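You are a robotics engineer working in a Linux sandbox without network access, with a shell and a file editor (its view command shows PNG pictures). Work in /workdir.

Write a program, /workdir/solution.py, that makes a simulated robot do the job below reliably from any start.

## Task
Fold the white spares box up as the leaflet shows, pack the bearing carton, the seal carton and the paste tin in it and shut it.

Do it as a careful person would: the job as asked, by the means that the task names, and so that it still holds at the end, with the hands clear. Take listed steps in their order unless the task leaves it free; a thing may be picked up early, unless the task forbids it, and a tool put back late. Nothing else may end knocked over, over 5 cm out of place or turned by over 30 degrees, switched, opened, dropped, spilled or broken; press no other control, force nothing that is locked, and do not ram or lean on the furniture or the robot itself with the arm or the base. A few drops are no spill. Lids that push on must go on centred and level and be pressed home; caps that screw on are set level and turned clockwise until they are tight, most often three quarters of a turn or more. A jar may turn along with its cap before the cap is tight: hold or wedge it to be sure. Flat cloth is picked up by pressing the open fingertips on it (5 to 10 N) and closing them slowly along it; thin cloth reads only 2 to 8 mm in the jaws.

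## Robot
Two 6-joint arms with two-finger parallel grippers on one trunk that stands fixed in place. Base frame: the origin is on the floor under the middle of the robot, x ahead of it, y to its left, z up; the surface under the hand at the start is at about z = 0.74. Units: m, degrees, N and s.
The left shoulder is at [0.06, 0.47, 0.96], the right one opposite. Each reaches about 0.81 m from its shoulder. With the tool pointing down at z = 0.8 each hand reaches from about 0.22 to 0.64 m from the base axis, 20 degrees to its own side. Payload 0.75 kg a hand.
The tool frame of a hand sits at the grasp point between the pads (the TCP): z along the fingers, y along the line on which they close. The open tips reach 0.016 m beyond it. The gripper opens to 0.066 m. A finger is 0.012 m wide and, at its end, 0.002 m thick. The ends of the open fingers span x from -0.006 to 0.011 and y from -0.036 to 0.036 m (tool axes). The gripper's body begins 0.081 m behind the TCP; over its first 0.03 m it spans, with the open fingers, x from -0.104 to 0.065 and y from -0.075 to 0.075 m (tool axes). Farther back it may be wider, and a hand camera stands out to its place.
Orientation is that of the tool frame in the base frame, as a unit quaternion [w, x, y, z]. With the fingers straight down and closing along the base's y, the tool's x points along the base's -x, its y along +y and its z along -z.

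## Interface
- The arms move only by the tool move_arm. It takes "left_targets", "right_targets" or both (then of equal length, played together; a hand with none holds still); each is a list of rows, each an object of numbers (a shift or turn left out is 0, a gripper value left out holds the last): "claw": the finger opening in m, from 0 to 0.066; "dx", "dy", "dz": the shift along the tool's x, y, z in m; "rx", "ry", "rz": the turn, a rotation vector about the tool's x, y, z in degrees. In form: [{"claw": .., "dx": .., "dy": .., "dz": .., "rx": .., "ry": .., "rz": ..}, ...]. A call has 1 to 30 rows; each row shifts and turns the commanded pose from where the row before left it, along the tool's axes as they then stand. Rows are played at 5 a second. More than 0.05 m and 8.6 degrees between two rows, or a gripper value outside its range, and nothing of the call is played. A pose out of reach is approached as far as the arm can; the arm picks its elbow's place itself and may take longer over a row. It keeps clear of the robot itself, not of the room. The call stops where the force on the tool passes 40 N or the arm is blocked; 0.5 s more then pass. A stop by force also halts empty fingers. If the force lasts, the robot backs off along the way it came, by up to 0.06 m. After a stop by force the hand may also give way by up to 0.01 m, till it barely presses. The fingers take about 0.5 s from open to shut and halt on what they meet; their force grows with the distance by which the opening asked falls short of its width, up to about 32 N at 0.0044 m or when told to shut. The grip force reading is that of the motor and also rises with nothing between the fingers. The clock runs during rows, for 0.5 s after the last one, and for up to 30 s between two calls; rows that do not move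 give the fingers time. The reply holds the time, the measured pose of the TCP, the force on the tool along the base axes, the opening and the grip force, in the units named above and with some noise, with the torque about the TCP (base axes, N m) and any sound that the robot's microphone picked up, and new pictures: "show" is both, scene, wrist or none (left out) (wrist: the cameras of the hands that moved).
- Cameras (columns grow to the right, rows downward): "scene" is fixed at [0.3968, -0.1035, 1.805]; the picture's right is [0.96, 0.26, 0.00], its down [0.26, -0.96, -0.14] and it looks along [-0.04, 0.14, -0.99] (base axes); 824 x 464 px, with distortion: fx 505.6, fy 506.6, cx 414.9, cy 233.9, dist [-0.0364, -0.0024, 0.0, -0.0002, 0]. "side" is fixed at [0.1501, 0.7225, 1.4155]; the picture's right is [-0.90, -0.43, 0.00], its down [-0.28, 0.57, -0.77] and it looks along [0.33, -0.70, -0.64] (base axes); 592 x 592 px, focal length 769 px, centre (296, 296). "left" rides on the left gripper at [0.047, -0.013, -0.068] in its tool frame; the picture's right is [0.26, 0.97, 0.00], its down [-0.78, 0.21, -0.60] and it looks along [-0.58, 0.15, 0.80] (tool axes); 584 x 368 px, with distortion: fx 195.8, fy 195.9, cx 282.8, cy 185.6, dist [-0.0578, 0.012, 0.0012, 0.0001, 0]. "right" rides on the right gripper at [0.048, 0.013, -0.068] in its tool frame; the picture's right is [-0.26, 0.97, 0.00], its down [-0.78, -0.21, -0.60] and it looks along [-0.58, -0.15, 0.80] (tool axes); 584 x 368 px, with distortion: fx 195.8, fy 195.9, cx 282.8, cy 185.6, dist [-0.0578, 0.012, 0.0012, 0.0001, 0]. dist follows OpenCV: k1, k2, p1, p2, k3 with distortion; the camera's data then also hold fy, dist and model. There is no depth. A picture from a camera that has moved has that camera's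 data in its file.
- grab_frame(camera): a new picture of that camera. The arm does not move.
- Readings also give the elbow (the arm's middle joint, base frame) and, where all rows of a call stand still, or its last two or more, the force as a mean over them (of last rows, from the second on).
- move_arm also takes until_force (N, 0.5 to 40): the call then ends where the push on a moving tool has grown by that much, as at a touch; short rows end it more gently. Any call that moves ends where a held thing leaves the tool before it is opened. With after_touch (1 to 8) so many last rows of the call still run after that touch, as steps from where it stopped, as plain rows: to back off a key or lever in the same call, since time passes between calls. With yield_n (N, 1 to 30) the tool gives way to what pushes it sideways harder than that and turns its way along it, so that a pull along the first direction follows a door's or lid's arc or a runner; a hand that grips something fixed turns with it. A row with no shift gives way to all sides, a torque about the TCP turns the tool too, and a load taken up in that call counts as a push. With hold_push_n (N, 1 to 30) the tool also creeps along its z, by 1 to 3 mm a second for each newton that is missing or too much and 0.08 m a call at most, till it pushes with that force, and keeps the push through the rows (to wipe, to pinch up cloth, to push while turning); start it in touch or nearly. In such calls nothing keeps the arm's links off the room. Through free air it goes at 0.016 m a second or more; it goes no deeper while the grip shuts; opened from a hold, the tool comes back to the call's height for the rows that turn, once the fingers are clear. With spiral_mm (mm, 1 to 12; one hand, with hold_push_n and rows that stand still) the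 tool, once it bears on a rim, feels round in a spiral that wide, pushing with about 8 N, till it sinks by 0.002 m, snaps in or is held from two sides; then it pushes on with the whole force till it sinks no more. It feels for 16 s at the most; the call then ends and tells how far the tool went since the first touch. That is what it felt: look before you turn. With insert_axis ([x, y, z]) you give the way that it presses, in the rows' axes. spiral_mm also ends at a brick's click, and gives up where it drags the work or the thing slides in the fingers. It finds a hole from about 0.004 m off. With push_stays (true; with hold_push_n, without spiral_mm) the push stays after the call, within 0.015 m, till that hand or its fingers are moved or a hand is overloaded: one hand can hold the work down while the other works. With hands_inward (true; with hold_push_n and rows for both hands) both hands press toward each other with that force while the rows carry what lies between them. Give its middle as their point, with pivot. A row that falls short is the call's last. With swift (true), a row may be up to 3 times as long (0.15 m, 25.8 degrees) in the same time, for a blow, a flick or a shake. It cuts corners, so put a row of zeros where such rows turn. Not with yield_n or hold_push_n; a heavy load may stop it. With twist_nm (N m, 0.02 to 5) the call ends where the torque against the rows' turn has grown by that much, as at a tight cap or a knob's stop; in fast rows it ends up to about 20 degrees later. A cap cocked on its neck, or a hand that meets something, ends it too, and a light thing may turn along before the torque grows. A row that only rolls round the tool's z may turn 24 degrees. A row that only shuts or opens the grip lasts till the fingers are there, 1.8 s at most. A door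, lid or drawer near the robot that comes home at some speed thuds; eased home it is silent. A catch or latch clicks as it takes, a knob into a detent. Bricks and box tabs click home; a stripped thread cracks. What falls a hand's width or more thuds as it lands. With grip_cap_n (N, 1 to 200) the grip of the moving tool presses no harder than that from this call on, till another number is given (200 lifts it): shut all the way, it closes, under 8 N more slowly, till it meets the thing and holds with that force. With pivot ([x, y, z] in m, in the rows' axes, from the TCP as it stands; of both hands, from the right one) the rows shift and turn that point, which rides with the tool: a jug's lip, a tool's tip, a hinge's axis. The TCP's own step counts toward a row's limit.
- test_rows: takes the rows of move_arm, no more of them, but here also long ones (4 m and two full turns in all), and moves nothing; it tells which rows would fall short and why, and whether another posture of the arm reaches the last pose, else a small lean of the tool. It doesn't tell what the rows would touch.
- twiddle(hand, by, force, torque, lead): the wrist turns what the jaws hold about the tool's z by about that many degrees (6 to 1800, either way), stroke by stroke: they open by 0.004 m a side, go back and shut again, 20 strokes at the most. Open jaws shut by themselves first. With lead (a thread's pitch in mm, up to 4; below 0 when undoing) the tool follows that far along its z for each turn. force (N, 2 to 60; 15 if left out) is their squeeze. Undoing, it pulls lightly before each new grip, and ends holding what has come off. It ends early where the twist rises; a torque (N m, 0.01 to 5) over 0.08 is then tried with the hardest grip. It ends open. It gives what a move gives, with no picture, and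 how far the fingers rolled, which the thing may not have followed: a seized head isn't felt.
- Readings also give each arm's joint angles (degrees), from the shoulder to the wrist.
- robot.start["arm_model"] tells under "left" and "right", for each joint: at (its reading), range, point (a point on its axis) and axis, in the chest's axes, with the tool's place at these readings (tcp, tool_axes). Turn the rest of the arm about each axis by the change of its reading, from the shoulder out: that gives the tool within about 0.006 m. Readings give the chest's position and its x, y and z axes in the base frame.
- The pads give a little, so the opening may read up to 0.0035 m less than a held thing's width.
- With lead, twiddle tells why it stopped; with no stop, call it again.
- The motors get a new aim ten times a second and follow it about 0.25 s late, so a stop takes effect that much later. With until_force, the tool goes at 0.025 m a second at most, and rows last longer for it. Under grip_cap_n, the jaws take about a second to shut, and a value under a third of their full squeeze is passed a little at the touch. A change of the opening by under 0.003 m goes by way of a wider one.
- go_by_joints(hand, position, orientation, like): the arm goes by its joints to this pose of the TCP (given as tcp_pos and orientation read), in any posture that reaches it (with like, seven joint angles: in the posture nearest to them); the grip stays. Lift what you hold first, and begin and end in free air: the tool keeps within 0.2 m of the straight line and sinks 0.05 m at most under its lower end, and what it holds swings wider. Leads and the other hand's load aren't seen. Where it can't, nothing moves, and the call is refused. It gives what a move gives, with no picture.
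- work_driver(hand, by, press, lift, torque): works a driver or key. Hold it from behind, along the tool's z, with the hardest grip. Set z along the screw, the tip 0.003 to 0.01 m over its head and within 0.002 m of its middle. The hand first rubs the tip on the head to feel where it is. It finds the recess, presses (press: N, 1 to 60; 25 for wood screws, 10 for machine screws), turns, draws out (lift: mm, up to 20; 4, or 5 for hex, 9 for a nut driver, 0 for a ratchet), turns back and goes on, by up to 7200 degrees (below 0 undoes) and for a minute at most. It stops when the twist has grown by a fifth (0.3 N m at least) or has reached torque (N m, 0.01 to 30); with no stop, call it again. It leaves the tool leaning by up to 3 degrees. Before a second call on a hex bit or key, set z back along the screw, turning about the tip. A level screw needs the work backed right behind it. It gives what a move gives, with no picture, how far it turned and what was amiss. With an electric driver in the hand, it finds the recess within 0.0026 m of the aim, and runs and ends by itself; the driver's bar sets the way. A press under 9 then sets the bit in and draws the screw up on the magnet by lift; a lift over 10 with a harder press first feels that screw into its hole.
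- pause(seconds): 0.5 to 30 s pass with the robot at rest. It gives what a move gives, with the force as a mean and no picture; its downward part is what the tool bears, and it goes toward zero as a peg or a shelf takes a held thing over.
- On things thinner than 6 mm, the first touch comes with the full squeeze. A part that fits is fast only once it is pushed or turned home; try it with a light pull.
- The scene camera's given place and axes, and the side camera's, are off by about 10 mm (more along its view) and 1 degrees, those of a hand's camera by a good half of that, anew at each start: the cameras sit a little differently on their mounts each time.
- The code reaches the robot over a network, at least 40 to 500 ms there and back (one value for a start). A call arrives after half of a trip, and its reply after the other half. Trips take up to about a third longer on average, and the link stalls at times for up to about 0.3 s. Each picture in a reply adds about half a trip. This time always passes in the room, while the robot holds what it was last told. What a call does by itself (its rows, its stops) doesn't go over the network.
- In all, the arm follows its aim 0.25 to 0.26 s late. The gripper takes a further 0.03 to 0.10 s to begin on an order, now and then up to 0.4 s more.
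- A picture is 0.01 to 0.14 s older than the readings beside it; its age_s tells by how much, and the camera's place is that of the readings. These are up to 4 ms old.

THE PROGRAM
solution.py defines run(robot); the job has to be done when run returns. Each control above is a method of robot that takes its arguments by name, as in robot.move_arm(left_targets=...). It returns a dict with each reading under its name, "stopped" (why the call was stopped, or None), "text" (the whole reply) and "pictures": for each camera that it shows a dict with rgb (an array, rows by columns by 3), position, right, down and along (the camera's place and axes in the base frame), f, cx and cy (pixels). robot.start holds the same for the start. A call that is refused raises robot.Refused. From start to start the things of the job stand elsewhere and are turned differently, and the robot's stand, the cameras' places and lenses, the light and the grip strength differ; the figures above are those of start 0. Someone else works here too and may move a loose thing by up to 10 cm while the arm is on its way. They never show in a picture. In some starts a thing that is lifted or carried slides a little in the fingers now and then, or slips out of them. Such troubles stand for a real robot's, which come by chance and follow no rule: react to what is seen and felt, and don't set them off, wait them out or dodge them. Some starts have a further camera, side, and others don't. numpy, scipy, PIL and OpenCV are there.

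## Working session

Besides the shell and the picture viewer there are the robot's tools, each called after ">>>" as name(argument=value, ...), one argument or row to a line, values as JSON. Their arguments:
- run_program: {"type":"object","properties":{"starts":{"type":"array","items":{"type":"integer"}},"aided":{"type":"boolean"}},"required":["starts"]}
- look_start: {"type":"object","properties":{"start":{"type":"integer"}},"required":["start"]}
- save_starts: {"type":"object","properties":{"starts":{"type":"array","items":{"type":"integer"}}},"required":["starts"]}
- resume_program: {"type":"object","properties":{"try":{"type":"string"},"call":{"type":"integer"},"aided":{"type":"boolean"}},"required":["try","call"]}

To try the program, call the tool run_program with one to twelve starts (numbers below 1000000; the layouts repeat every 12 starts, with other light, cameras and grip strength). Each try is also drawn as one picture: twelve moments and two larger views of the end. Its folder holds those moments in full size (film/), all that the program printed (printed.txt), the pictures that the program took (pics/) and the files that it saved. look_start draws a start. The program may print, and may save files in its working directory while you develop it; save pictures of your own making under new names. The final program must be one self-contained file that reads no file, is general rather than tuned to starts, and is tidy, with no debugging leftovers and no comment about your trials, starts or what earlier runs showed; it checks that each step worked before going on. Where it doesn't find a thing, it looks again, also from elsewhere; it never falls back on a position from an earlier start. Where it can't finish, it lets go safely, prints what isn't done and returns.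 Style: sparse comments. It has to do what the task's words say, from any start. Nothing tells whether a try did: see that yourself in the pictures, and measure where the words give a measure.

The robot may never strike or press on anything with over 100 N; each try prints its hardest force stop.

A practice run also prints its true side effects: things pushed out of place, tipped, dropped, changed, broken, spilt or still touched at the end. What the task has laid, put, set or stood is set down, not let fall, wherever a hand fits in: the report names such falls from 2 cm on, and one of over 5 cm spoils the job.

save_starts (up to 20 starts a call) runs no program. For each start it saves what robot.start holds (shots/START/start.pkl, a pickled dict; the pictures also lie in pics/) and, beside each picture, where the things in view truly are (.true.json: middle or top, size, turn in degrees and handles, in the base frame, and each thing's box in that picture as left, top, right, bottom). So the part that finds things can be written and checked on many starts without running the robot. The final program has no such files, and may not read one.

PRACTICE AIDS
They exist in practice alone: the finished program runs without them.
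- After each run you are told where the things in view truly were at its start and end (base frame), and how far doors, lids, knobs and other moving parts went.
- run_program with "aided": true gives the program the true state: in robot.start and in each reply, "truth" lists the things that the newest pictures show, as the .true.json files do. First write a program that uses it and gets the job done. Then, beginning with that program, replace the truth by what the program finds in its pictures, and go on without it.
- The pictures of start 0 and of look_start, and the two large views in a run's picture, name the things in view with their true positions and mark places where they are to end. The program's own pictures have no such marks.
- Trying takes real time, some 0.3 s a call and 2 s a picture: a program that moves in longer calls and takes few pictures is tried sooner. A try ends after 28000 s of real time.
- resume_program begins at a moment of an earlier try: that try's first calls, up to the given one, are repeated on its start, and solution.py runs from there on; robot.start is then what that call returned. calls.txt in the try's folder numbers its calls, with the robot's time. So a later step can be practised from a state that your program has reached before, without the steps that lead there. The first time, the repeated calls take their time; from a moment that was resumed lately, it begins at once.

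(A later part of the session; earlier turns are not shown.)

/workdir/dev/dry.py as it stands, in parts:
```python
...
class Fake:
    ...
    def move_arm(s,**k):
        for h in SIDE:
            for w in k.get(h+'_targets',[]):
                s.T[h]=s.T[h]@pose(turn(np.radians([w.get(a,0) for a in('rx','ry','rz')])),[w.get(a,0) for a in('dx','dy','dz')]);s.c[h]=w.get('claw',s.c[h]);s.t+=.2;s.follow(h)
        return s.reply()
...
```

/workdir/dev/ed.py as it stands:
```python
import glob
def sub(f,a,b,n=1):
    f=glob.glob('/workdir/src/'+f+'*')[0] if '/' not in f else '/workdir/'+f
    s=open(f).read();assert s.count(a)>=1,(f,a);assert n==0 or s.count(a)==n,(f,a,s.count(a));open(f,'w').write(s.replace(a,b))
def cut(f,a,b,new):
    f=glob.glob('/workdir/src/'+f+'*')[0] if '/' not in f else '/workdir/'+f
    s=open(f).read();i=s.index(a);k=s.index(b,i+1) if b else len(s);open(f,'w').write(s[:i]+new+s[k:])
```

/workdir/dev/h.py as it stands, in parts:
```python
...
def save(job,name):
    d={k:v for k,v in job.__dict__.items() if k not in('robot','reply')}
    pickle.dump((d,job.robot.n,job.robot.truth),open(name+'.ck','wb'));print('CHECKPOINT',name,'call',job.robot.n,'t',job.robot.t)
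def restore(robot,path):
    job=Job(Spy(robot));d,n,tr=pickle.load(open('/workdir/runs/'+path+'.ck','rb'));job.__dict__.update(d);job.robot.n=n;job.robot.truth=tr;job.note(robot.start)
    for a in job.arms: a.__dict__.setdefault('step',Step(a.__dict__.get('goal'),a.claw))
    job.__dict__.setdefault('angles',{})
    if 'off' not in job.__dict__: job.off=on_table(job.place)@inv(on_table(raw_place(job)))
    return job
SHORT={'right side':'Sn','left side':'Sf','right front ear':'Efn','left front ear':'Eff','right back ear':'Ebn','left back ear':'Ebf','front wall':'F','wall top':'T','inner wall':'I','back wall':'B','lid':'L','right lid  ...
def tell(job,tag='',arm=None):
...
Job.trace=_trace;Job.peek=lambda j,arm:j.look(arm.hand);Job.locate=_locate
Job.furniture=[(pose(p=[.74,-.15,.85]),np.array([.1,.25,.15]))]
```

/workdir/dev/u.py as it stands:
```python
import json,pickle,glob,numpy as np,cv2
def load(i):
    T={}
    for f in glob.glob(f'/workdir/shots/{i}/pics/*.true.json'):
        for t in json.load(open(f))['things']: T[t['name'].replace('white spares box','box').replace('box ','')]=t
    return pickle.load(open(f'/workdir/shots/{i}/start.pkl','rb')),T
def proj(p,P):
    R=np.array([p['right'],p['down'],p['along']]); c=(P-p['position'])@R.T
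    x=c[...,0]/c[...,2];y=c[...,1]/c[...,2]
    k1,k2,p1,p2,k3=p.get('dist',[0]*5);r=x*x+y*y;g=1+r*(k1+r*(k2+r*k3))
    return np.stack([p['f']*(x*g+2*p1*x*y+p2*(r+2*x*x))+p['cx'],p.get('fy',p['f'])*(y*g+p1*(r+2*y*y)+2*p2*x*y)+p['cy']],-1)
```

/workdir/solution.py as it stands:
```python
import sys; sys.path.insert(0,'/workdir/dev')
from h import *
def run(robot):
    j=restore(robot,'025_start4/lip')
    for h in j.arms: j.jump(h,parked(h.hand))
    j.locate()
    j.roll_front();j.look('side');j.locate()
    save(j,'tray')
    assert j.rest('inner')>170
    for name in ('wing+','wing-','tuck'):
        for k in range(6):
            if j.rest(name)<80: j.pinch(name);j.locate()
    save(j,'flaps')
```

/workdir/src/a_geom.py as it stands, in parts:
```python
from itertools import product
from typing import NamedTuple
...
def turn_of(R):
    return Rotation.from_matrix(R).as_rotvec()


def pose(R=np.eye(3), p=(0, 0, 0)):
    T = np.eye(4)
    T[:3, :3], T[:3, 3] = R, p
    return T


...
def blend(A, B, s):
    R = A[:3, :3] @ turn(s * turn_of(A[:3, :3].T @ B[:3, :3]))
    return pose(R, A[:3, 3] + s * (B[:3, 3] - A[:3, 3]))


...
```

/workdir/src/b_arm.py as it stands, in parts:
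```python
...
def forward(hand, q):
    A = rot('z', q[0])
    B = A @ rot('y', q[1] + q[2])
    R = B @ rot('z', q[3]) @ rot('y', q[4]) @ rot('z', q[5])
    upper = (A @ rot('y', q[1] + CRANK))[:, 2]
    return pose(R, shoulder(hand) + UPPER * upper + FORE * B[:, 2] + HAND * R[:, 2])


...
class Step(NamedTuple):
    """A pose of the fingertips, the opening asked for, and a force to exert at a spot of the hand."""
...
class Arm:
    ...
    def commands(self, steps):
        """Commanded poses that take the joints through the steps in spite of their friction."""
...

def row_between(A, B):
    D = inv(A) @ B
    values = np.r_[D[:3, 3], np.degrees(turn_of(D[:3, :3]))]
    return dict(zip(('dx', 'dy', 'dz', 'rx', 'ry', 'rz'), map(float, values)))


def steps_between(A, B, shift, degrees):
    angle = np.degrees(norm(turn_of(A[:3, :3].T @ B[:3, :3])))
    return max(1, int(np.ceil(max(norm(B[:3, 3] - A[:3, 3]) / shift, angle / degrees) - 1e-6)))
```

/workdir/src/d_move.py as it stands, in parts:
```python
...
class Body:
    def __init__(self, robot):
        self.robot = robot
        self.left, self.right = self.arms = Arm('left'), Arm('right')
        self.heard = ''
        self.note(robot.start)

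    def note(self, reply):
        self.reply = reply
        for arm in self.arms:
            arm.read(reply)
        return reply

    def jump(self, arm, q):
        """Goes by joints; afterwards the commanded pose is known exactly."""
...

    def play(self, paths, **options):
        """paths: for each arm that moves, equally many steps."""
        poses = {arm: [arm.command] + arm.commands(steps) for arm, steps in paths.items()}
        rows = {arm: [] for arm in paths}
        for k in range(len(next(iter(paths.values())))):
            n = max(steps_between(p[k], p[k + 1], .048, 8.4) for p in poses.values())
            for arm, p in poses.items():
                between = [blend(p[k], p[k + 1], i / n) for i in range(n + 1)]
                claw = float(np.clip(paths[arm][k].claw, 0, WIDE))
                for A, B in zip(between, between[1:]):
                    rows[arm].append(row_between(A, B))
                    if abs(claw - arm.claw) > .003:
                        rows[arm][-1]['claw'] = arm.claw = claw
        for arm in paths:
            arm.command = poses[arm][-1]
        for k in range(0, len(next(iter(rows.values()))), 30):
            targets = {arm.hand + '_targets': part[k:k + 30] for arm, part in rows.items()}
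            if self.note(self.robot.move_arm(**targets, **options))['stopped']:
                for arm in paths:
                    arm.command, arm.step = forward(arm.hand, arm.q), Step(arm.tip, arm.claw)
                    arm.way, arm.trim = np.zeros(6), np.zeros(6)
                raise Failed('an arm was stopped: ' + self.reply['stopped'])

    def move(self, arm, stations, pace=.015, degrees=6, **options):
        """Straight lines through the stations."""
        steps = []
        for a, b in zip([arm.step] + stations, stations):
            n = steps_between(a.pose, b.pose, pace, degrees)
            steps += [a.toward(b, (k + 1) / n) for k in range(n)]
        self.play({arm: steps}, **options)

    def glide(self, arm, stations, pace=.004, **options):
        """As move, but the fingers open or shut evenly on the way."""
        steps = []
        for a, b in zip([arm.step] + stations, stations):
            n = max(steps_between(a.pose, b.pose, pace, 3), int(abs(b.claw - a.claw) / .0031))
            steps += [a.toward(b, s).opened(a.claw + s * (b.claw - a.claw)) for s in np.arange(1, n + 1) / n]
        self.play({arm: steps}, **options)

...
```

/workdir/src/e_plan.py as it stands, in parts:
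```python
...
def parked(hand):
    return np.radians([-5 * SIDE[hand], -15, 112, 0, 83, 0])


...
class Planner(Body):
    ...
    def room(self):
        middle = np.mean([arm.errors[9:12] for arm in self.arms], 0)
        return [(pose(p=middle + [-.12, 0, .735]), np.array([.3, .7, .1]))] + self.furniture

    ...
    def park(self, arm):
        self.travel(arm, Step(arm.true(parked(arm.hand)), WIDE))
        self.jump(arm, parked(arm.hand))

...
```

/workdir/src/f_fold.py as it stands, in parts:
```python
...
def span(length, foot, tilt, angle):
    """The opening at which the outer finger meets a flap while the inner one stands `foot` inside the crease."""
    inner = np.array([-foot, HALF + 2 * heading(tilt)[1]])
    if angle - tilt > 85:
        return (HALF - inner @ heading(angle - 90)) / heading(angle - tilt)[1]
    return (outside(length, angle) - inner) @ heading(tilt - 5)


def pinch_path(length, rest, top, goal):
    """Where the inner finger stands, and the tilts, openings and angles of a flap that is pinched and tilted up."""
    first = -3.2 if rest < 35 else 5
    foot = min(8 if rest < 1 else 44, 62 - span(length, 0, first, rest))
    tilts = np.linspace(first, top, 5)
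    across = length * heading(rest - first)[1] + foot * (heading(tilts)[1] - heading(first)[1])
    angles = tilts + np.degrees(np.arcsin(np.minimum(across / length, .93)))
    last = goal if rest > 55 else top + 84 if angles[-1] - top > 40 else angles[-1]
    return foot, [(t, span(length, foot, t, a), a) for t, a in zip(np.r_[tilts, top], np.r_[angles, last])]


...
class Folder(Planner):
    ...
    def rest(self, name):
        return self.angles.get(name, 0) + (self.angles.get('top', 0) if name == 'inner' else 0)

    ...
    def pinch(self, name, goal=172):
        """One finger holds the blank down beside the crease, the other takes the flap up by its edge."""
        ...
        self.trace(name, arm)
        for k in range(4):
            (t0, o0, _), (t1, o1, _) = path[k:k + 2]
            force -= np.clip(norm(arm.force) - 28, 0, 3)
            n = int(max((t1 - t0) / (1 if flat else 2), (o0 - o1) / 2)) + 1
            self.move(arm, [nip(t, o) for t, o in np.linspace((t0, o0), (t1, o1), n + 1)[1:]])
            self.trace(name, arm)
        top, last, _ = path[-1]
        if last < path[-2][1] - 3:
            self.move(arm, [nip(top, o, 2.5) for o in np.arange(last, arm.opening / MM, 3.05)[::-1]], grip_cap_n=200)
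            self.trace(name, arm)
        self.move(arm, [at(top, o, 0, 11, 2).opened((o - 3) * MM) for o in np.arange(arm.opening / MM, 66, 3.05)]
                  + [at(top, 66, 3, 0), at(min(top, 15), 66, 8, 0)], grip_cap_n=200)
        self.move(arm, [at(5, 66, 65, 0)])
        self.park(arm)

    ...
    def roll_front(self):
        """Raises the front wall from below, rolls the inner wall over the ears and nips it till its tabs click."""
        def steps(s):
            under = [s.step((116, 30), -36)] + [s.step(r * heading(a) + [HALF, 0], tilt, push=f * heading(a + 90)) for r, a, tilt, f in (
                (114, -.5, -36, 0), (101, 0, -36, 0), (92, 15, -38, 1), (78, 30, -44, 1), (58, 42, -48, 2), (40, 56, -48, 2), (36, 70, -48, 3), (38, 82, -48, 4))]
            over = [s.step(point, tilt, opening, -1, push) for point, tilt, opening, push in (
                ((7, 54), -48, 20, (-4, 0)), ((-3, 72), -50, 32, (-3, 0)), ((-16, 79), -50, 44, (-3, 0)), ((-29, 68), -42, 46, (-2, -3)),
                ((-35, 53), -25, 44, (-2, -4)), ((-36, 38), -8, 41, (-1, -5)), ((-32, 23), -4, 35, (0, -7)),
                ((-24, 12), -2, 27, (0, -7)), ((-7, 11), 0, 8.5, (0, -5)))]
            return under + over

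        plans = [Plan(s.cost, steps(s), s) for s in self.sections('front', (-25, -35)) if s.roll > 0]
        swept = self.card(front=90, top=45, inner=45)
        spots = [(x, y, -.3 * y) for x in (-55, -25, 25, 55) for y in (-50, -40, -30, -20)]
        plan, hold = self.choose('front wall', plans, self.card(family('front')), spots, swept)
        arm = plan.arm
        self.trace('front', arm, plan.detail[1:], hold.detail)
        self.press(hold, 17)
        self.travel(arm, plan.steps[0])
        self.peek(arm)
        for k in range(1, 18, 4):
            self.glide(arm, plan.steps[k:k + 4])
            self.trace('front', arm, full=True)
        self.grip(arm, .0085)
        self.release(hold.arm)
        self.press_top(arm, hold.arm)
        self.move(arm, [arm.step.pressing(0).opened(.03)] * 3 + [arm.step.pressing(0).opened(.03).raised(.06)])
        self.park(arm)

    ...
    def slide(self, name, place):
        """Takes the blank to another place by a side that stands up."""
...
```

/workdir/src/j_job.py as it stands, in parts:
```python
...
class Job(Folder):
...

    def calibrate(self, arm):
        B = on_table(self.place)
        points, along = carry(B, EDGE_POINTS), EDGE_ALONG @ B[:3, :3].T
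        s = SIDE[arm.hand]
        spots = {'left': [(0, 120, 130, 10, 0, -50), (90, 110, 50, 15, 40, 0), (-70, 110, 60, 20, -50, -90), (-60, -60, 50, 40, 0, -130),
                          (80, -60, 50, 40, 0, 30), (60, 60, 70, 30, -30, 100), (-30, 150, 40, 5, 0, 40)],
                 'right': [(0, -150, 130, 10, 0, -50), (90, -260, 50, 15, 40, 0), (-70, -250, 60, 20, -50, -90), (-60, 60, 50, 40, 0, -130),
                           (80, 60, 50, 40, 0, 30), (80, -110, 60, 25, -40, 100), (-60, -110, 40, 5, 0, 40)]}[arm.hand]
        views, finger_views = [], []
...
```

>>> resume_program(
  try="025_start4",
  call=341,
  aided=true,
)

```text
start 4: the program crashed; ended at 744 s after 16 calls; force stops 0; side effects: spares box is still touched; spares box front is still touched; spares box inner is still touched; picture: runs/031_start4/film.png
truly, at the start (base frame, m): white spares box middle [0.407, -0.038, 0.741], turned -168.0 degrees; bearing carton middle [0.426, 0.224, 0.749], turned -112.0 degrees; white spares box inside top [0.408, -0.04, 0.743], turned -168.0 degrees; seal carton middle [0.584, 0.336, 0.749], turned 152.0 degrees; paste tin middle [0.33, 0.27, 0.749], turned -89.0 degrees; white spares box right side middle [0.297, -0.061, 0.741], turned to 0.0 degrees (shut 90.0, open 0.0); white spares box right front ear middle [0.276, 0.044, 0.741], turned to -0.0 degrees (shut 90.0, open 0.0); white spares box front wall middle [0.385, 0.067, 0.741], turned to -0.0 degrees (shut 90.0, open 0.0); white spares box right back ear middle [0.319, -0.165, 0.741], turned to 0.0 degrees (shut 90.0, open 0.0); white spares box wall top middle [0.379, 0.095, 0.741], turned to -0.0 degrees (shut 90.0, open 0.0); white spares box inner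 wall middle [0.374, 0.123, 0.741], turned to -0.0 degrees (shut 90.0, open 0.0); white spares box back wall middle [0.429, -0.143, 0.741], turned to -0.0 degrees (shut 90.0, open 0.0); white spares box left side middle [0.517, -0.015, 0.741], turned to 0.0 degrees (shut 90.0, open 0.0); white spares box left front ear middle [0.495, 0.09, 0.741], turned to -0.0 degrees (shut 90.0, open 0.0); white spares box right lid wing middle [0.351, -0.267, 0.741], turned to 0.0 degrees (shut 90.0, open 0.0); white spares box left back ear middle [0.539, -0.119, 0.741], turned to 0.0 degrees (shut 90.0, open 0.0)
truly, at the end (base frame, m): white spares box middle [0.389, -0.064, 0.741], turned 173.0 degrees; bearing carton middle [0.426, 0.224, 0.749], turned -112.0 degrees; white spares box inside top [0.389, -0.065, 0.743], turned 173.0 degrees; seal carton middle [0.584, 0.336, 0.749], turned 152.0 degrees; paste tin middle [0.33, 0.27, 0.749], turned -89.0 degrees; white spares box inner wall middle [0.397, -0.001, 0.777], turned to 103.5 degrees (shut 90.0, open 0.0); white spares box wall top middle [0.399, 0.016, 0.795], turned to 41.6 degrees (shut 90.0, open 0.0); white spares box front wall middle [0.399, 0.018, 0.767], turned to 88.7 degrees (shut 90.0, open 0.0); white spares box left front ear middle [0.458, 0.007, 0.769], turned to 89.4 degrees (shut 90.0, open 0.0); white spares box right side middle [0.302, -0.053, 0.767], turned to 86.2 degrees (shut 90.0, open 0.0); white spares box right back ear middle [0.32, -0.136, 0.769], turned to 85.2 degrees (shut 90.0, open 0.0); white spares box right front ear middle [0.34, 0.021, 0.769], turned to 89.5 degrees (shut 90.0, open 0.0); white spares box left side middle [0.477, -0.074, 0.767], turned to 85.4 degrees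 (shut 90.0, open 0.0); white spares box back wall middle [0.376, -0.17, 0.742], turned to 0.2 degrees (shut 90.0, open 0.0); white spares box left back ear middle [0.439, -0.154, 0.769], turned to 80.0 degrees (shut 90.0, open 0.0); white spares box lid middle [0.364, -0.271, 0.742], turned to -0.2 degrees (shut 90.0, open 0.0)
truly, parts that move: white spares box right side turns from 90 (shut) to 0 (open) degrees: 0 at the start, 0 to 86.6 on the way, 86.2 at the end; white spares box right front ear turns from 90 (shut) to 0 (open) degrees: -0 at the start, -0 to 90.2 on the way, 89.5 at the end; white spares box front wall turns from 90 (shut) to 0 (open) degrees: -0 at the start, -0.1 to 90.5 on the way, 88.7 at the end; white spares box right back ear turns from 90 (shut) to 0 (open) degrees: 0 at the start, 0 to 85.2 on the way, 85.2 at the end; white spares box wall top turns from 90 (shut) to 0 (open) degrees: -0 at the start, -0 to 41.6 on the way, 41.6 at the end; white spares box inner wall turns from 90 (shut) to 0 (open) degrees: -0 at the start, -0 to 103.6 on the way, 103.5 at the end; white spares box back wall turns from 90 (shut) to 0 (open) degrees: -0 at the start, -0 to 0.2 on the way, 0.2 at the end; white spares box left side turns from 90 (shut) to 0 (open) degrees: 0 at the start, 0 to 86.8 on the way, 85.4 at the end
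Traceback (most recent call last):
  File "solution.py", line 7, in run
    j.roll_front();j.look('side');j.locate()
    ~~~~~~~~~~~~^^
  File "/workdir/src/f_fold.py", line 206, in roll_front
    self.glide(arm, plan.steps[k:k + 4])
    ~~~~~~~~~~^^^^^^^^^^^^^^^^^^^^^^^^^^
  File "/workdir/src/d_move.py", line 65, in glide
    self.play({arm: steps}, **options)
    ~~~~~~~~~^^^^^^^^^^^^^^^^^^^^^^^^^
  File "/workdir/src/d_move.py", line 49, in play
    raise Failed('an arm was stopped: ' + self.reply['stopped'])
h.Failed: an arm was stopped: stopped in row 19 (left hand): the held thing left the tool; the commanded pose is now the measured one
```

```bash
cd /workdir; dev/l | grep . | sed -E 's/ (Eb.|Ef.|S.)\??=[0-9.]+//g; s/\.[0-9]//g; s/ +/ /g' | cut -c1-260
```

```text
== /workdir/runs/031_start4
-> shift [0 0 0] 344 box 389,-56,2 -4 t0 I?=5
344 front left [-35 0 1] [-55 -20 22 30 90]: 
352 box 388,-60,1 -5 t0 F=5 T=16 I=42 | err [5 3 5] op 0 g 15 F [-1. 6. -2.]
354 box 389,-64,1 -7 t0 F=76 T=5 I=19 | err [ 7 -2 16] op 0 g 15 F [-6. 11. 12.]
356 box 389,-64,1 -7 t0 F=90 T=17 I=40 | err [-1 -1 1] op 44 g 1 F [-8. 9. 8.]
 [357] stopped in row 19 (left hand): the held thing left the tool; the commanded pose is now the measured one
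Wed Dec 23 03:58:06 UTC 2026
```

```bash
cd /workdir; PYTHONPATH=dev python3 - <<'E'
from ed import *
cut('d_','    def play(','    def move(','''    def play(self, paths, **options):
        """paths: for each arm that moves, equally many steps."""
        poses = {arm: [arm.command] + arm.commands(steps) for arm, steps in paths.items()}
        aims = []
        for k in range(len(next(iter(paths.values())))):
            n = max(steps_between(p[k], p[k + 1], .04, 7.5) for p in poses.values())
            aims += [{arm: (blend(p[k], p[k + 1], i / n), paths[arm][k].claw) for arm, p in poses.items()}
                     for i in range(1, n + 1)]
        while aims:
            targets = {arm.hand + '_targets': [arm.row_to(*a[arm]) for a in aims[:30]] for arm in paths}
            stopped = self.note(self.robot.move_arm(**targets, **options))['stopped']
            if not stopped:
                aims = aims[30:]
                continue
            for arm in paths:
                arm.command = forward(arm.hand, arm.q)
            if 'left the tool' not in stopped or self.carrying:
                for arm in paths:
                    arm.step, arm.way, arm.trim = Step(arm.tip, arm.claw), np.zeros(6), np.zeros(6)
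                raise Stopped('an arm was ' + stopped)
            aims = aims[int(re.search(r'row (\\d+)', stopped)[1]) - 1:]
            aims[:0] = [{arm: (blend(arm.command, T, s), claw) for arm, (T, claw) in aims[0].items()} for s in (.33, .67)]
            for arm in paths:
                arm.claw = -1

''')
sub('d_',"        self.heard = ''\n","        self.heard, self.carrying = '', False\n")
cut('b_','''

def row_between''','def steps_between','''
    def row_to(self, T, claw):
        D = inv(self.command) @ T
        values = np.r_[D[:3, 3], np.degrees(turn_of(D[:3, :3]))]
        row = dict(zip(('dx', 'dy', 'dz', 'rx', 'ry', 'rz'), map(float, values)))
        self.command, claw = T, float(np.clip(claw, 0, WIDE))
        if abs(claw - self.claw) > .003:
            row['claw'] = self.claw = claw
        return row


''')
sub('a_','from itertools','import re\nfrom itertools')
sub('a_','''    pass

''','''    pass


class Stopped(Failed):
    pass

''')
sub('f_',"spots = [(x, y, -.3 * y) for x in (-55, -25, 25, 55)","spots = [(x, y, .4 * abs(x - 30) - .3 * y) for x in (-30, 0, 15, 30, 45)")
E
N=300 python3 dev/dry.py 2>&1| cut -c1-150 | grep -E 'front|top|Error|Failed'; rm -f *.ck
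```

```text
343 front left [-25 -10   1] [ 15 -20  46  30 135]: 
362 top right [-70  50 -90] 27 79: 
```

>>> resume_program(
  try="025_start4",
  call=341,
  aided=true,
)

```text
start 4: the program crashed; ended at 929 s after 120 calls; force stops 0; side effects: none; picture: runs/032_start4/film.png
truly, at the start (base frame, m): white spares box middle [0.407, -0.038, 0.741], turned -168.0 degrees; bearing carton middle [0.426, 0.224, 0.749], turned -112.0 degrees; white spares box inside top [0.408, -0.04, 0.743], turned -168.0 degrees; seal carton middle [0.584, 0.336, 0.749], turned 152.0 degrees; paste tin middle [0.33, 0.27, 0.749], turned -89.0 degrees; white spares box right side middle [0.297, -0.061, 0.741], turned to 0.0 degrees (shut 90.0, open 0.0); white spares box right front ear middle [0.276, 0.044, 0.741], turned to -0.0 degrees (shut 90.0, open 0.0); white spares box front wall middle [0.385, 0.067, 0.741], turned to -0.0 degrees (shut 90.0, open 0.0); white spares box right back ear middle [0.319, -0.165, 0.741], turned to 0.0 degrees (shut 90.0, open 0.0); white spares box wall top middle [0.379, 0.095, 0.741], turned to -0.0 degrees (shut 90.0, open 0.0); white spares box inner wall middle [0.374, 0.123, 0.741], turned to -0.0 degrees (shut 90.0, open 0.0); white spares box back wall middle [0.429, -0.143, 0.741], turned to -0.0 degrees (shut 90.0, open 0.0); white spares box left side middle [0.517, -0.015, 0.741], turned to 0.0 degrees (shut 90.0, open 0.0); white spares box left front ear middle [0.495, 0.09, 0.741], turned to -0.0 degrees (shut 90.0, open 0.0); white spares box right lid wing middle [0.351, -0.267, 0.741], turned to 0.0 degrees (shut 90.0, open 0.0); white spares box left back ear middle [0.539, -0.119, 0.741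], turned to 0.0 degrees (shut 90.0, open 0.0)
truly, at the end (base frame, m): white spares box middle [0.376, -0.046, 0.742], turned 171.0 degrees; bearing carton middle [0.426, 0.224, 0.749], turned -112.0 degrees; white spares box inside top [0.376, -0.048, 0.743], turned 171.0 degrees; seal carton middle [0.584, 0.336, 0.749], turned 152.0 degrees; paste tin middle [0.33, 0.27, 0.749], turned -89.0 degrees; white spares box lid flap middle [0.329, -0.35, 0.742], turned to 0.3 degrees (shut 90.0, open 0.0); push cap middle [0.4, -0.555, 0.746], turned -90.0 degrees; white spares box left lid wing middle [0.423, -0.269, 0.761], turned to 95.5 degrees (shut 90.0, open 0.0); bumper roller middle [0.355, -0.63, 0.749], turned -90.0 degrees; push cap middle [0.49, -0.555, 0.746], turned -90.0 degrees; axle nut middle [0.445, -0.615, 0.747], turned -90.0 degrees; white spares box lid middle [0.344, -0.253, 0.741], turned to 0.1 degrees (shut 90.0, open 0.0); white spares box right lid wing middle [0.243, -0.241, 0.742], turned to 0.5 degrees (shut 90.0, open 0.0); axle spacer middle [0.355, -0.705, 0.744], turned -90.0 degrees; sealed bearing middle [0.445, -0.69, 0.744], turned -90.0 degrees; drive wheel middle [0.56, -0.65, 0.761], turned -90.0 degrees
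truly, parts that move: white spares box right side turns from 90 (shut) to 0 (open) degrees: 0 at the start, 0 to 89.1 on the way, 89.1 at the end; white spares box right front ear turns from 90 (shut) to 0 (open) degrees: -0 at the start, -0 to 90.4 on the way, 89.6 at the end; white spares box front wall turns from 90 (shut) to 0 (open) degrees: -0 at the start, -0.1 to 90.6 on the way, 89.4 at the end; white spares box right back ear turns from 90 (shut) to 0 (open) degrees: 0 at the start, 0 to 85.2 on the way, 84.6 at the end; white spares box wall top turns from 90 (shut) to 0 (open) degrees: -0 at the start, -0 to 88 on the way, 86.3 at the end; white spares box inner wall turns from 90 (shut) to 0 (open) degrees: -0 at the start, -0 to 122.2 on the way, 92.8 at the end; white spares box back wall turns from 90 (shut) to 0 (open) degrees: -0 at the start, -0.9 to 0.3 on the way, -0.1 at the end; white spares box left side turns from 90 (shut) to 0 (open) degrees: 0 at the start, 0 to 89.1 on the way, 89.1 at the end
Traceback (most recent call last):
  File "solution.py", line 12, in run
    if j.rest(name)<80: j.pinch(name);j.locate()
                        ~~~~~~~^^^^^^
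  File "/workdir/src/f_fold.py", line 93, in pinch
    plan, _ = self.choose(name, plans, self.card(family(name)))
              ~~~~~~~~~~~^^^^^^^^^^^^^^^^^^^^^^^^^^^^^^^^^^^^^^
  File "/workdir/src/e_plan.py", line 86, in choose
    raise Failed(f'no arm can get at the {what}')
h.Failed: no arm can get at the wing-
```

```bash
cd /workdir; dev/l | grep . | sed -E 's/ (Eb.|Ef.|S.)\??=[0-9.]+//g; s/\.[0-9]//g; s/ +/ /g' | cut -c1-260
```

```text
== /workdir/runs/032_start4
-> shift [0 0 0] 344 box 389,-56,2 -4 t0 I?=5
344 front left [-25 -10 1] [ 15 -20 46 30 135]: 
352 box 390,-58,1 -5 t0 F=8 T=15 I=43 | err [6. 2 4] op 0 g 17 F [-1. 5. -2.]
354 box 391,-59,1 -5 t0 F=85 T=4 I=20 | err [ 3 -4 11] op 0 g 16 F [-7. 10. 9.]
356 box 391,-59,1 -5 t0 F=90 T=17 I=45 | err [-1 -1 2. ] op 44 g 1 F [-7. 8. 8.]
358 box 391,-59,1 -5 t0 F=88 T=39 I=107 | err [-0 -6 8] op 31 g 4 F [-7. 6. 13.]
360 box 391,-59,1 -5 t0 F=90 T=51 I=119 | err [-1 -7 1] op 15 g 12 F [-3. 2. 3.]
 [363] stopped in row 2 (left hand): the held thing left the tool; the commanded pose is now the measured one
364 top right [-70 50 -90] 28 76: 
374 box 394,-56,5 -5 t2 F=90 T=59 I=119 | err [ 0 -1 -0] op 9 g 4 F [ 2. -4. -1.]
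376 box 394,-56,5 -5 t2 F=90 T=60 I=119 | err [0 3 2] op 0 g 16 F [ -3. -10. 14.]
378 box 394,-56,5 -5 t2 F=90 T=76 I=103 | err [0 3 0] op 0 g 16 F [ 2. 9. 20.]
 [379] heard: click, click
380 box 394,-56,6 -5 t3 F=90 T=81 I=98 | err [ 0 3 -0. ] op 0 g 16 F [ 0. 9. 28.]
 [381] right hand out of reach, approached as far as the arm can: row 1 (row 1: the arm would meet the robot's body; short by 006 m and 1 degrees)
382 box 394,-56,6 -5 t3 F=90 T=85 I=94 | err [ 0 3 -0] op 0 g 16 F [ 2. 8. 31.]
 [383] right hand out of reach, approached as far as the arm can: row 1 (row 1: the arm would meet the robot's body; short by 006 m and 1 degrees)
384 box 394,-56,6 -5 t3 F=90 T=87 I=92 | err [ 0 4. -0] op 0 g 16 F [ 2. 10. 30.]
386 box 394,-56,6 -5 t2 F=90 T=88 I=92 | err [ 0 -1 -0] op 8 g 21 F [ 6. -5. -2.]
-> shift [ 4 -0 -0] 397 box 394,-56,2 -4 t0 F?=89 T?=86 I?=92
CHECKPOINT tray call 397 t 799
397 wing+ right [ 10 -10 -1] 8 [33 47 43]: 0 o49 e3,0,0 F25 | 10 o49 e1,-1,0 F23 | 20 o47 e0,-1,0 F21 | 30 o46 e0,-1,1 F22 | 13 o36 e-2,-1,-1 F18 | -> shift [-4 1 -0] 412 box 389,-55,2 -5 t0 F?=89 T?=86 I?=92 Wf=13
412 wing+ right [-15 -10 -1] 22 [ 47 17 131]: 13 o62 e4,1,1 F26 | 31 o60 e1,1,1 F23 | 50 o56 e0,1,1 F21 | 69 o51 e1,1,2 F17 | 87 o45 e1,2,3 F26 | [422] stopped in row 2 (right hand): the held thing left the tool; the commanded pose is now the measured one
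54 o37 e7,4,12 F32 | -> shift [-9 7 -3] 429 box 379,-47,2 -9 t0 F?=89 T?=86 I?=92 Wf=41
429 wing+ right [10 0 -1] 30 [ 47 22 131]: 53 o58 e-2,0,0 F26 | 71 o52 e-2,1,0 F20 | 86 o48 e0,1,2 F19 | 114 o32 e-2,1,0 F24 | 125 o28 e-2,2,0 F25 | 144 o17 e-2,2,1 F26 | -> shift [-0 -0. -0] 445 box 379,-47,2 -9 t0 F?=89 T?=86 I?=92 Wf=78
445 wing+ right [10 0 -1] 44 [ 40 7 172]: 84 o51 e-3,0,0 F23 | 92 o51 e-2,1,0 F21 | 99 o50 e-2,1,0 F21 | 108 o47 e-2,1,1 F16 | 122 o39 e-2,2,-1 F23 | 172 o6 e1,2,2 F26 | -> shift [-2 1. 0] 461 box 376,-46,2 -9 t0 F?=89 T?=86 I?=92 Wf=95
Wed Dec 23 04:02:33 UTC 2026
```

```bash
cd /workdir
PYTHONPATH=dev python3 - <<'E'
from ed import *
sub('j_','    def calibrate(','''    def anchor(self):
        """Shifts the frame that the scene camera set so that it agrees with the arms."""
        shift = np.mean([arm.errors[9:11] for arm in self.arms], 0)
        for xy in (self.left.errors[9:11], self.right.errors[9:11], self.place[:2], self.scene_pose[:2, 3]):
            xy -= shift

    def calibrate(''')
sub('dev/h.py','''    return job
SHORT''','''    p=job.place.copy();job.anchor();job.off=pose(p=np.r_[(job.place-p)[:2],0])@job.off
    for h in job.arms: job.jump(h,parked(h.hand))
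    job.locate()
    return job
SHORT''')
sub('dev/h.py','p=[.74,-.15,.85]','p=[.77,-.15,.85]')
sub('e_','''        middle = np.mean([arm.errors[9:12] for arm in self.arms], 0)
        return [(pose(p=middle + [-.12, 0, .735])''','''        return [(pose(p=[-.12, 0, .735])''')
E
cat > solution.py <<'E'
import sys; sys.path.insert(0,'/workdir/dev')
from h import *
def run(robot):
    j=restore(robot,'032_start4/tray');print(j.place*1e3)
    for name in ('wing+','wing-','tuck'):
        if name!='wing+': j.slide('side-',np.array([.42,-.02,.15 if name=='wing-' else 0]));j.locate()
        for k in range(7):
            if j.rest(name)<89: j.pinch(name);j.locate()
    save(j,'flaps')
E
N=300 python3 dev/dry.py 2>&1| cut -c1-50 | awk 'NR%7==1'; rm -f *.ck
```

```text
[399.  -53.6 -67. ]
473 wing+ right [ 10 -10  -1] 44 [ 40   7 172]: 0 
570 wing- right [-10   0  -1] 44 [ 33   8 172]: 0 
668 tuck right [0 0 1] 44 [ 40   7 172]: 0 o55 e-1
```

```bash
cd /workdir; PYTHONPATH=dev python3 - <<'E'
from ed import *
sub('f_',"        if last < path[-2][1] - 3:\n","        if last + 3 < arm.opening / MM < span(length, foot, top, top + 52):\n")
E
```

```text
(no output)
```

>>> resume_program(
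  try="032_start4",
  call=397,
  aided=true,
)

```text
start 4: the program crashed; ended at 853 s after 28 calls; force stops 1, the hardest at 40 N; side effects: spares box lid is still touched; spares box left dust is still touched; picture: runs/033_start4/film.png
truly, at the start (base frame, m): white spares box middle [0.407, -0.038, 0.741], turned -168.0 degrees; bearing carton middle [0.426, 0.224, 0.749], turned -112.0 degrees; white spares box inside top [0.408, -0.04, 0.743], turned -168.0 degrees; seal carton middle [0.584, 0.336, 0.749], turned 152.0 degrees; paste tin middle [0.33, 0.27, 0.749], turned -89.0 degrees; white spares box right side middle [0.297, -0.061, 0.741], turned to 0.0 degrees (shut 90.0, open 0.0); white spares box right front ear middle [0.276, 0.044, 0.741], turned to -0.0 degrees (shut 90.0, open 0.0); white spares box front wall middle [0.385, 0.067, 0.741], turned to -0.0 degrees (shut 90.0, open 0.0); white spares box right back ear middle [0.319, -0.165, 0.741], turned to 0.0 degrees (shut 90.0, open 0.0); white spares box wall top middle [0.379, 0.095, 0.741], turned to -0.0 degrees (shut 90.0, open 0.0); white spares box inner wall middle [0.374, 0.123, 0.741], turned to -0.0 degrees (shut 90.0, open 0.0); white spares box back wall middle [0.429, -0.143, 0.741], turned to -0.0 degrees (shut 90.0, open 0.0); white spares box left side middle [0.517, -0.015, 0.741], turned to 0.0 degrees (shut 90.0, open 0.0); white spares box left front ear middle [0.495, 0.09, 0.741], turned to -0.0 degrees (shut 90.0, open 0.0); white spares box right lid wing middle [0.351, -0.267, 0.741], turned to 0.0 degrees (shut 90.0, open 0.0); white spares box left back ear middle [0.539, -0.119, 0.741], turned to 0.0 degrees (shut 90.0, open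 0.0)
truly, at the end (base frame, m): white spares box middle [0.383, -0.051, 0.742], turned 171.0 degrees; bearing carton middle [0.426, 0.224, 0.749], turned -112.0 degrees; white spares box inside top [0.383, -0.053, 0.743], turned 171.0 degrees; seal carton middle [0.584, 0.336, 0.749], turned 152.0 degrees; paste tin middle [0.33, 0.27, 0.749], turned -89.0 degrees; white spares box left lid wing middle [0.441, -0.275, 0.759], turned to 64.5 degrees (shut 90.0, open 0.0); white spares box lid middle [0.352, -0.258, 0.741], turned to 0.0 degrees (shut 90.0, open 0.0); white spares box lid flap middle [0.337, -0.354, 0.742], turned to 0.8 degrees (shut 90.0, open 0.0); white spares box left back ear middle [0.429, -0.142, 0.767], turned to 79.9 degrees (shut 90.0, open 0.0); white spares box back wall middle [0.367, -0.157, 0.742], turned to -0.0 degrees (shut 90.0, open 0.0); white spares box right lid wing middle [0.251, -0.246, 0.742], turned to 0.4 degrees (shut 90.0, open 0.0); white spares box right back ear middle [0.313, -0.122, 0.767], turned to 84.6 degrees (shut 90.0, open 0.0); white spares box left side middle [0.469, -0.064, 0.767], turned to 89.1 degrees (shut 90.0, open 0.0); white spares box right side middle [0.297, -0.038, 0.767], turned to 89.1 degrees (shut 90.0, open 0.0); push cap middle [0.49, -0.555, 0.746], turned -90.0 degrees; white spares box left front ear middle [0.452, 0.018, 0.767], turned to 89.6 degrees (shut 90.0, open 0.0)
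truly, parts that move: white spares box right side turns from 90 (shut) to 0 (open) degrees: 0 at the start, 0 to 89.1 on the way, 89.1 at the end; white spares box right front ear turns from 90 (shut) to 0 (open) degrees: -0 at the start, -0 to 90.4 on the way, 89.6 at the end; white spares box front wall turns from 90 (shut) to 0 (open) degrees: -0 at the start, -0.1 to 90.6 on the way, 89.4 at the end; white spares box right back ear turns from 90 (shut) to 0 (open) degrees: 0 at the start, 0 to 85.2 on the way, 84.6 at the end; white spares box wall top turns from 90 (shut) to 0 (open) degrees: -0 at the start, -0 to 88 on the way, 86.4 at the end; white spares box inner wall turns from 90 (shut) to 0 (open) degrees: -0 at the start, -0 to 122.2 on the way, 92.7 at the end; white spares box back wall turns from 90 (shut) to 0 (open) degrees: -0 at the start, -0.9 to 0.3 on the way, -0 at the end; white spares box left side turns from 90 (shut) to 0 (open) degrees: 0 at the start, 0 to 89.1 on the way, 89.1 at the end
Traceback (most recent call last):
  File "solution.py", line 8, in run
    if j.rest(name)<89: j.pinch(name);j.locate()
                        ~~~~~~~^^^^^^
  File "/workdir/src/f_fold.py", line 120, in pinch
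    self.move(arm, [at(top, o, 0, 11, 2).opened((o - 3) * MM) for o in np.arange(arm.opening / MM, 66, 3.05)]
    ~~~~~~~~~^^^^^^^^^^^^^^^^^^^^^^^^^^^^^^^^^^^^^^^^^^^^^^^^^^^^^^^^^^^^^^^^^^^^^^^^^^^^^^^^^^^^^^^^^^^^^^^^
  File "/workdir/src/d_move.py", line 59, in move
    self.play({arm: steps}, **options)
    ~~~~~~~~~^^^^^^^^^^^^^^^^^^^^^^^^^
  File "/workdir/src/d_move.py", line 47, in play
    raise Stopped('an arm was ' + stopped)
h.Stopped: an arm was stopped in row 2 (right hand): the force on the tool passed its limit at 40 N (the readings are from after the stop); the commanded pose is now the measured one
```

```bash
cd /workdir; cat > dev/m <<'E'
#!/bin/bash
/workdir/dev/l ${1:-1} | grep . | sed -E 's/ (Eb.|Ef.|S.|F|T|I)\??=[0-9.]+//g; s/\.[0-9]//g; s/ +/ /g; s/; the commanded pose is now the measured one//' | cut -c1-260
E
chmod +x dev/m; dev/m
```

```text
== /workdir/runs/033_start4
-> shift [0. 0. 0.] 400 box 394,-56,2 -4 t0
[399. -53 -67. ]
400 wing+ right [ 10 -10 -1] 8 [33 47 43]: 0 o50 e3,1,0 F29 | 10 o50 e0,0,0 F23 | 21 o48 e0,0,0 F21 | 31 o47 e0,0,1 F20 | 14 o39 e-2,-1,-1 F15 | -> shift [-3 1 -0] 415 box 390,-55,2 -5 t0 Wf=13
415 wing+ right [-15 -10 -1] 22 [ 47 17 131]: 14 o62 e4,1,0 F23 | 31 o58 e0,0,0 F22 | 50 o55 e1,0,1 F22 | 69 o50 e1,1,2 F18 | 86 o45 e1,1,3 F25 | [425] stopped in row 2 (right hand): the force on the tool passed its limit at 40 N (the readings are from after t
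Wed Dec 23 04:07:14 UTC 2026
```

```bash
cd /workdir; PYTHONPATH=dev python3 - <<'E'
from ed import *
sub('f_',"top + 84 if angles[-1] - top > 40 else angles[-1]","top + 84 if rest > 25 else angles[-1]")
cut('f_',"        self.move(arm, [at(top, o, 0, 11, 2)","        self.park(arm)","""        self.glide(arm, [at(t, min(66, o + 2), 0, 9, 1) for t, o, _ in path[4:0:-1]] + [at(first, 66, 4, 0)],
                   pace=.008, grip_cap_n=200)
""")
E
N=3 python3 dev/dry.py 2>&1| cut -c1-50 ; rm -f *.ck
```

```text
683 tuck right [0 0 1] 44 [ 40   7 172]: 0 o55 e-1
699 tuck right [0 0 1] 44 [ 40   7 172]: 0 o55 e-1
```

>>> resume_program(
  try="032_start4",
  call=397,
  aided=true,
)

```text
start 4: the program ran to its end; ended at 1361 s after 249 calls; force stops 0; side effects: none; picture: runs/034_start4/film.png
truly, at the start (base frame, m): white spares box middle [0.407, -0.038, 0.741], turned -168.0 degrees; bearing carton middle [0.426, 0.224, 0.749], turned -112.0 degrees; white spares box inside top [0.408, -0.04, 0.743], turned -168.0 degrees; seal carton middle [0.584, 0.336, 0.749], turned 152.0 degrees; paste tin middle [0.33, 0.27, 0.749], turned -89.0 degrees; white spares box right side middle [0.297, -0.061, 0.741], turned to 0.0 degrees (shut 90.0, open 0.0); white spares box right front ear middle [0.276, 0.044, 0.741], turned to -0.0 degrees (shut 90.0, open 0.0); white spares box front wall middle [0.385, 0.067, 0.741], turned to -0.0 degrees (shut 90.0, open 0.0); white spares box right back ear middle [0.319, -0.165, 0.741], turned to 0.0 degrees (shut 90.0, open 0.0); white spares box wall top middle [0.379, 0.095, 0.741], turned to -0.0 degrees (shut 90.0, open 0.0); white spares box inner wall middle [0.374, 0.123, 0.741], turned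 to -0.0 degrees (shut 90.0, open 0.0); white spares box back wall middle [0.429, -0.143, 0.741], turned to -0.0 degrees (shut 90.0, open 0.0); white spares box left side middle [0.517, -0.015, 0.741], turned to 0.0 degrees (shut 90.0, open 0.0); white spares box left front ear middle [0.495, 0.09, 0.741], turned to -0.0 degrees (shut 90.0, open 0.0); white spares box right lid wing middle [0.351, -0.267, 0.741], turned to 0.0 degrees (shut 90.0, open 0.0); white spares box left back ear middle [0.539, -0.119, 0.741], turned to 0.0 degrees (shut 90.0, open 0.0)
truly, at the end (base frame, m): white spares box middle [0.414, -0.012, 0.742], turned -180.0 degrees; bearing carton middle [0.426, 0.224, 0.749], turned -112.0 degrees; white spares box inside top [0.414, -0.014, 0.743], turned -180.0 degrees; seal carton middle [0.584, 0.336, 0.749], turned 152.0 degrees; paste tin middle [0.33, 0.27, 0.749], turned -89.0 degrees; push cap middle [0.4, -0.555, 0.746], turned -90.0 degrees; white spares box lid flap middle [0.414, -0.295, 0.762], turned to 98.4 degrees (shut 90.0, open 0.0); bumper roller middle [0.355, -0.63, 0.749], turned -90.0 degrees; push cap middle [0.49, -0.555, 0.746], turned -90.0 degrees; axle nut middle [0.445, -0.615, 0.747], turned -90.0 degrees; white spares box right lid wing middle [0.334, -0.225, 0.761], turned to 97.1 degrees (shut 90.0, open 0.0); white spares box lid middle [0.414, -0.222, 0.741], turned to 0.0 degrees (shut 90.0, open 0.0); white spares box left lid wing middle [0.495, -0.225, 0.761], turned to 92.6 degrees (shut 90.0, open 0.0); axle spacer middle [0.355, -0.705, 0.744], turned -90.0 degrees; sealed bearing middle [0.445, -0.69, 0.744], turned -90.0 degrees; drive wheel middle [0.56, -0.65, 0.761], turned -90.0 degrees
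truly, parts that move: white spares box right side turns from 90 (shut) to 0 (open) degrees: 0 at the start, 0 to 89.1 on the way, 89 at the end; white spares box right front ear turns from 90 (shut) to 0 (open) degrees: -0 at the start, -0 to 89.6 on the way, 89.6 at the end; white spares box front wall turns from 90 (shut) to 0 (open) degrees: -0 at the start, -0 to 89.4 on the way, 89.4 at the end; white spares box right back ear turns from 90 (shut) to 0 (open) degrees: 0 at the start, 0 to 84.8 on the way, 84.5 at the end; white spares box wall top turns from 90 (shut) to 0 (open) degrees: -0 at the start, -0 to 86.5 on the way, 85.9 at the end; white spares box inner wall turns from 90 (shut) to 0 (open) degrees: -0 at the start, -0 to 93.2 on the way, 93.2 at the end; white spares box back wall turns from 90 (shut) to 0 (open) degrees: -0 at the start, -0.4 to -0 on the way, -0 at the end; white spares box left side turns from 90 (shut) to 0 (open) degrees: 0 at the start, 0 to 89.1 on the way, 89 at the end
```

```bash
cd /workdir; dev/m
```

```text
== /workdir/runs/034_start4
-> shift [0. 0. 0.] 400 box 394,-56,2 -4 t0
[399. -53 -67. ]
400 wing+ right [ 10 -10 -1] 8 [33 47 43]: 0 o48 e3,-1,0 F26 | 10 o48 e1,-1,0 F24 | 20 o47 e0,-1,0 F21 | 30 o46 e0,-1,1 F19 | 14 o37 e-1,-1,-1 F19 | -> shift [-4 2 -1] 414 box 389,-54,2 -6 t0 Wf=13
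414 wing+ right [ 10 -10 -1] 22 [47 43 92]: 14 o63 e4,1,1 F22 | 32 o60 e1,0,1 F23 | 51 o57 e1,0,1 F21 | 70 o52 e1,1,2 F21 | [423] stopped in row 7 (right hand): the held thing left the tool
 [424] stopped in row 3 (right hand): the held thing left the tool
102 o37 e-2,2,0 F18 | -> shift [-5 1. -0] 430 box 384,-53,2 -6 t0 Wf=53
430 wing+ right [ 10 -10 -1] 36 [ 47 27 131]: 60 o56 e-1,1,0 F24 | 86 o45 e-1,1,0 F20 | 99 o40 e0,1,0 F20 | 110 o37 e0,2,0 F20 | 125 o29 e0,2,-1 F23 | -> shift [-3 -0 -0] 444 box 380,-53,1 -7 t0 Wf=67
444 wing+ right [ 10 -10 -1] 44 [ 40 7 172]: 76 o56 e-2,0,0 F25 | 90 o51 e-2,1,0 F20 | 97 o51 e-1,1,0 F20 | 108 o47 e-1,1,0 F20 | 121 o40 e-2,1,-1 F24 | 172 o6 e3,2,2 F24 | -> shift [-5. 1. 0.] 459 box 375,-52,2 -7 t0 Wf=93
459 side- left [ 0 0 -1]: 89 o2 e-2,-1,-1 F21 | -> shift [38 29 15] 468 box 413,-23,2 8 t0 Wf=93
468 wing- right [-10 0 -1] 8 [33 47 43]: 1 o49 e-2,1,1 F21 | 10 o48 e0,1,0 F27 | 20 o48 e2,1,0 F28 | 30 o47 e5,2,0 F28 | 38 o44 e5,3,0 F31 | -> shift [ 7 1 -0] 482 box 421,-22,2 8 t0 Wn=15 Wf=93
482 wing- right [-10 0 -1] 23 [47 41 95]: 15 o57 e-3,0,1 F24 | 31 o55 e1,1,0 F26 | 40 o55 e3,2,0 F29 | 56 o52 e4,3,1 F29 | 73 o48 e5,3,3 F38 | [492] stopped in row 3 (right hand): the held thing left the tool
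-> shift [12. 9 3. ] 497 box 433,-13,1 11 t0 Wn=33 Wf=92
497 wing- right [15 0 -1] 30 [ 40 25 124]: 4 o59 e-3,1,3 F32 | 10 o58 e1,2,0 F21 | 17 o46 e5,2,0 F20 | 17 o36 e5,2,-1 F25 | 17 o30 e6,2,-1 F28 | 17 o21 e4,2,-1 F29 | -> shift [9. 4. 1.] 512 box 442,-9,2 12 t0 Wn=15 Wf=92
512 wing- right [15 0 -1] 23 [40 46 84]: 15 o58 e-2,0,1 F27 | 29 o57 e0,1,0 F26 | 44 o54 e3,1,0 F28 | 59 o51 e4,2,0 F30 | 75 o47 e5,2,1 F36 | -> shift [6. 1. 0.] 526 box 448,-8,2 12 t0 Wn=26 Wf=92
526 wing- right [-10 0 -1] 27 [ 33 24 117]: 27 o64 e-3,1,1 F31 | 38 o55 e1,1,0 F24 | 53 o51 e2,1,0 F27 | 67 o48 e3,1,0 F26 | 93 o36 e5,1,-1 F27 | 112 o22 e4,1,0 F24 | -> shift [6. 1. 0.] 541 box 454,-7,1 12 t0 Wn=58 Wf=92
541 wing- right [-10 0 -1] 39 [ 26 8 172]: 64 o56 e0,0,0 F25 | 73 o53 e1,1,0 F28 | 87 o46 e3,1,-1 F25 | 92 o45 e3,1,-1 F29 | 96 o45 e3,1,-1 F26 | 162 o14 e4,2,2 F34 | -> shift [6. 2. 0.] 556 box 460,-5,2 12 t0 Wn=87 Wf=92
556 wing- right [15 0 -1] 44 [ 26 9 172]: 87 o55 e1,1,0 F26 | 87 o50 e2,0,-1 F23 | 91 o50 e3,0,-1 F27 | 96 o49 e3,0,-1 F29 | 100 o48 e3,0,-1 F26 | 172 o10 e5,2,1 F32 | -> shift [3. 1. 0.] 571 box 463,-4,2 12 t0 Wn=97 Wf=92
571 side- right [0 0 1]: 89 o2 e0,0,-2 F15 | -> shift [-48 -18 -11] 580 box 414,-22,2 0 t0 Wn=97 Wf=92
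580 tuck right [ 0 0 -1] 8 [33 47 43]: 0 o49 e0,-3,0 F26 | 11 o49 e0,-3,0 F25 | 21 o48 e1,-1,0 F27 | 31 o47 e2,0,0 F28 | 39 o45 e3,0,0 F30 | -> shift [-1. 3 -0. ] 594 box 413,-18,2 0 t0 Wn=97 Wf=92 K=15
594 tuck right [0 0 1] 22 [47 42 94]: 15 o61 e0,-4,1 F25 | 33 o57 e0,-2,0 F27 | 52 o53 e1,-1,0 F28 | 70 o49 e3,1,1 F32 | 102 o35 e4,5,-1 F27 | [605] stopped in row 1 (right hand): the held thing left the tool
-> shift [2. 4. 0.] 611 box 415,-14,2 0 t0 Wn=97 Wf=92 K=45
611 tuck right [0 0 1] 31 [ 47 24 131]: 53 o57 e0,1,0 F20 | 76 o48 e0,2,0 F21 | 97 o38 e1,2,-1 F28 | 113 o32 e2,3,-1 F30 | 120 o30 e3,3,-1 F28 | 143 o18 e3,4,-1 F29 | -> shift [1. 2. 0.] 628 box 416,-12,2 0 t0 Wn=97 Wf=92 K=74
628 tuck right [0 0 1] 44 [ 40 7 172]: 81 o53 e-1,1,0 F16 | 92 o51 e-1,2,0 F26 | 100 o50 e-1,2,0 F28 | 106 o48 e1,3,0 F25 | 120 o41 e1,5,-1 F25 | [639] stopped in row 12 (right hand): the held thing left the tool
172 o0 e6,8,3 F24 | -> shift [-2. -0. 0.] 646 box 414,-12,2 0 t0 Wn=97 Wf=92 K=98
CHECKPOINT flaps call 646 t 1360
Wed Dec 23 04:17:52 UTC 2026
```

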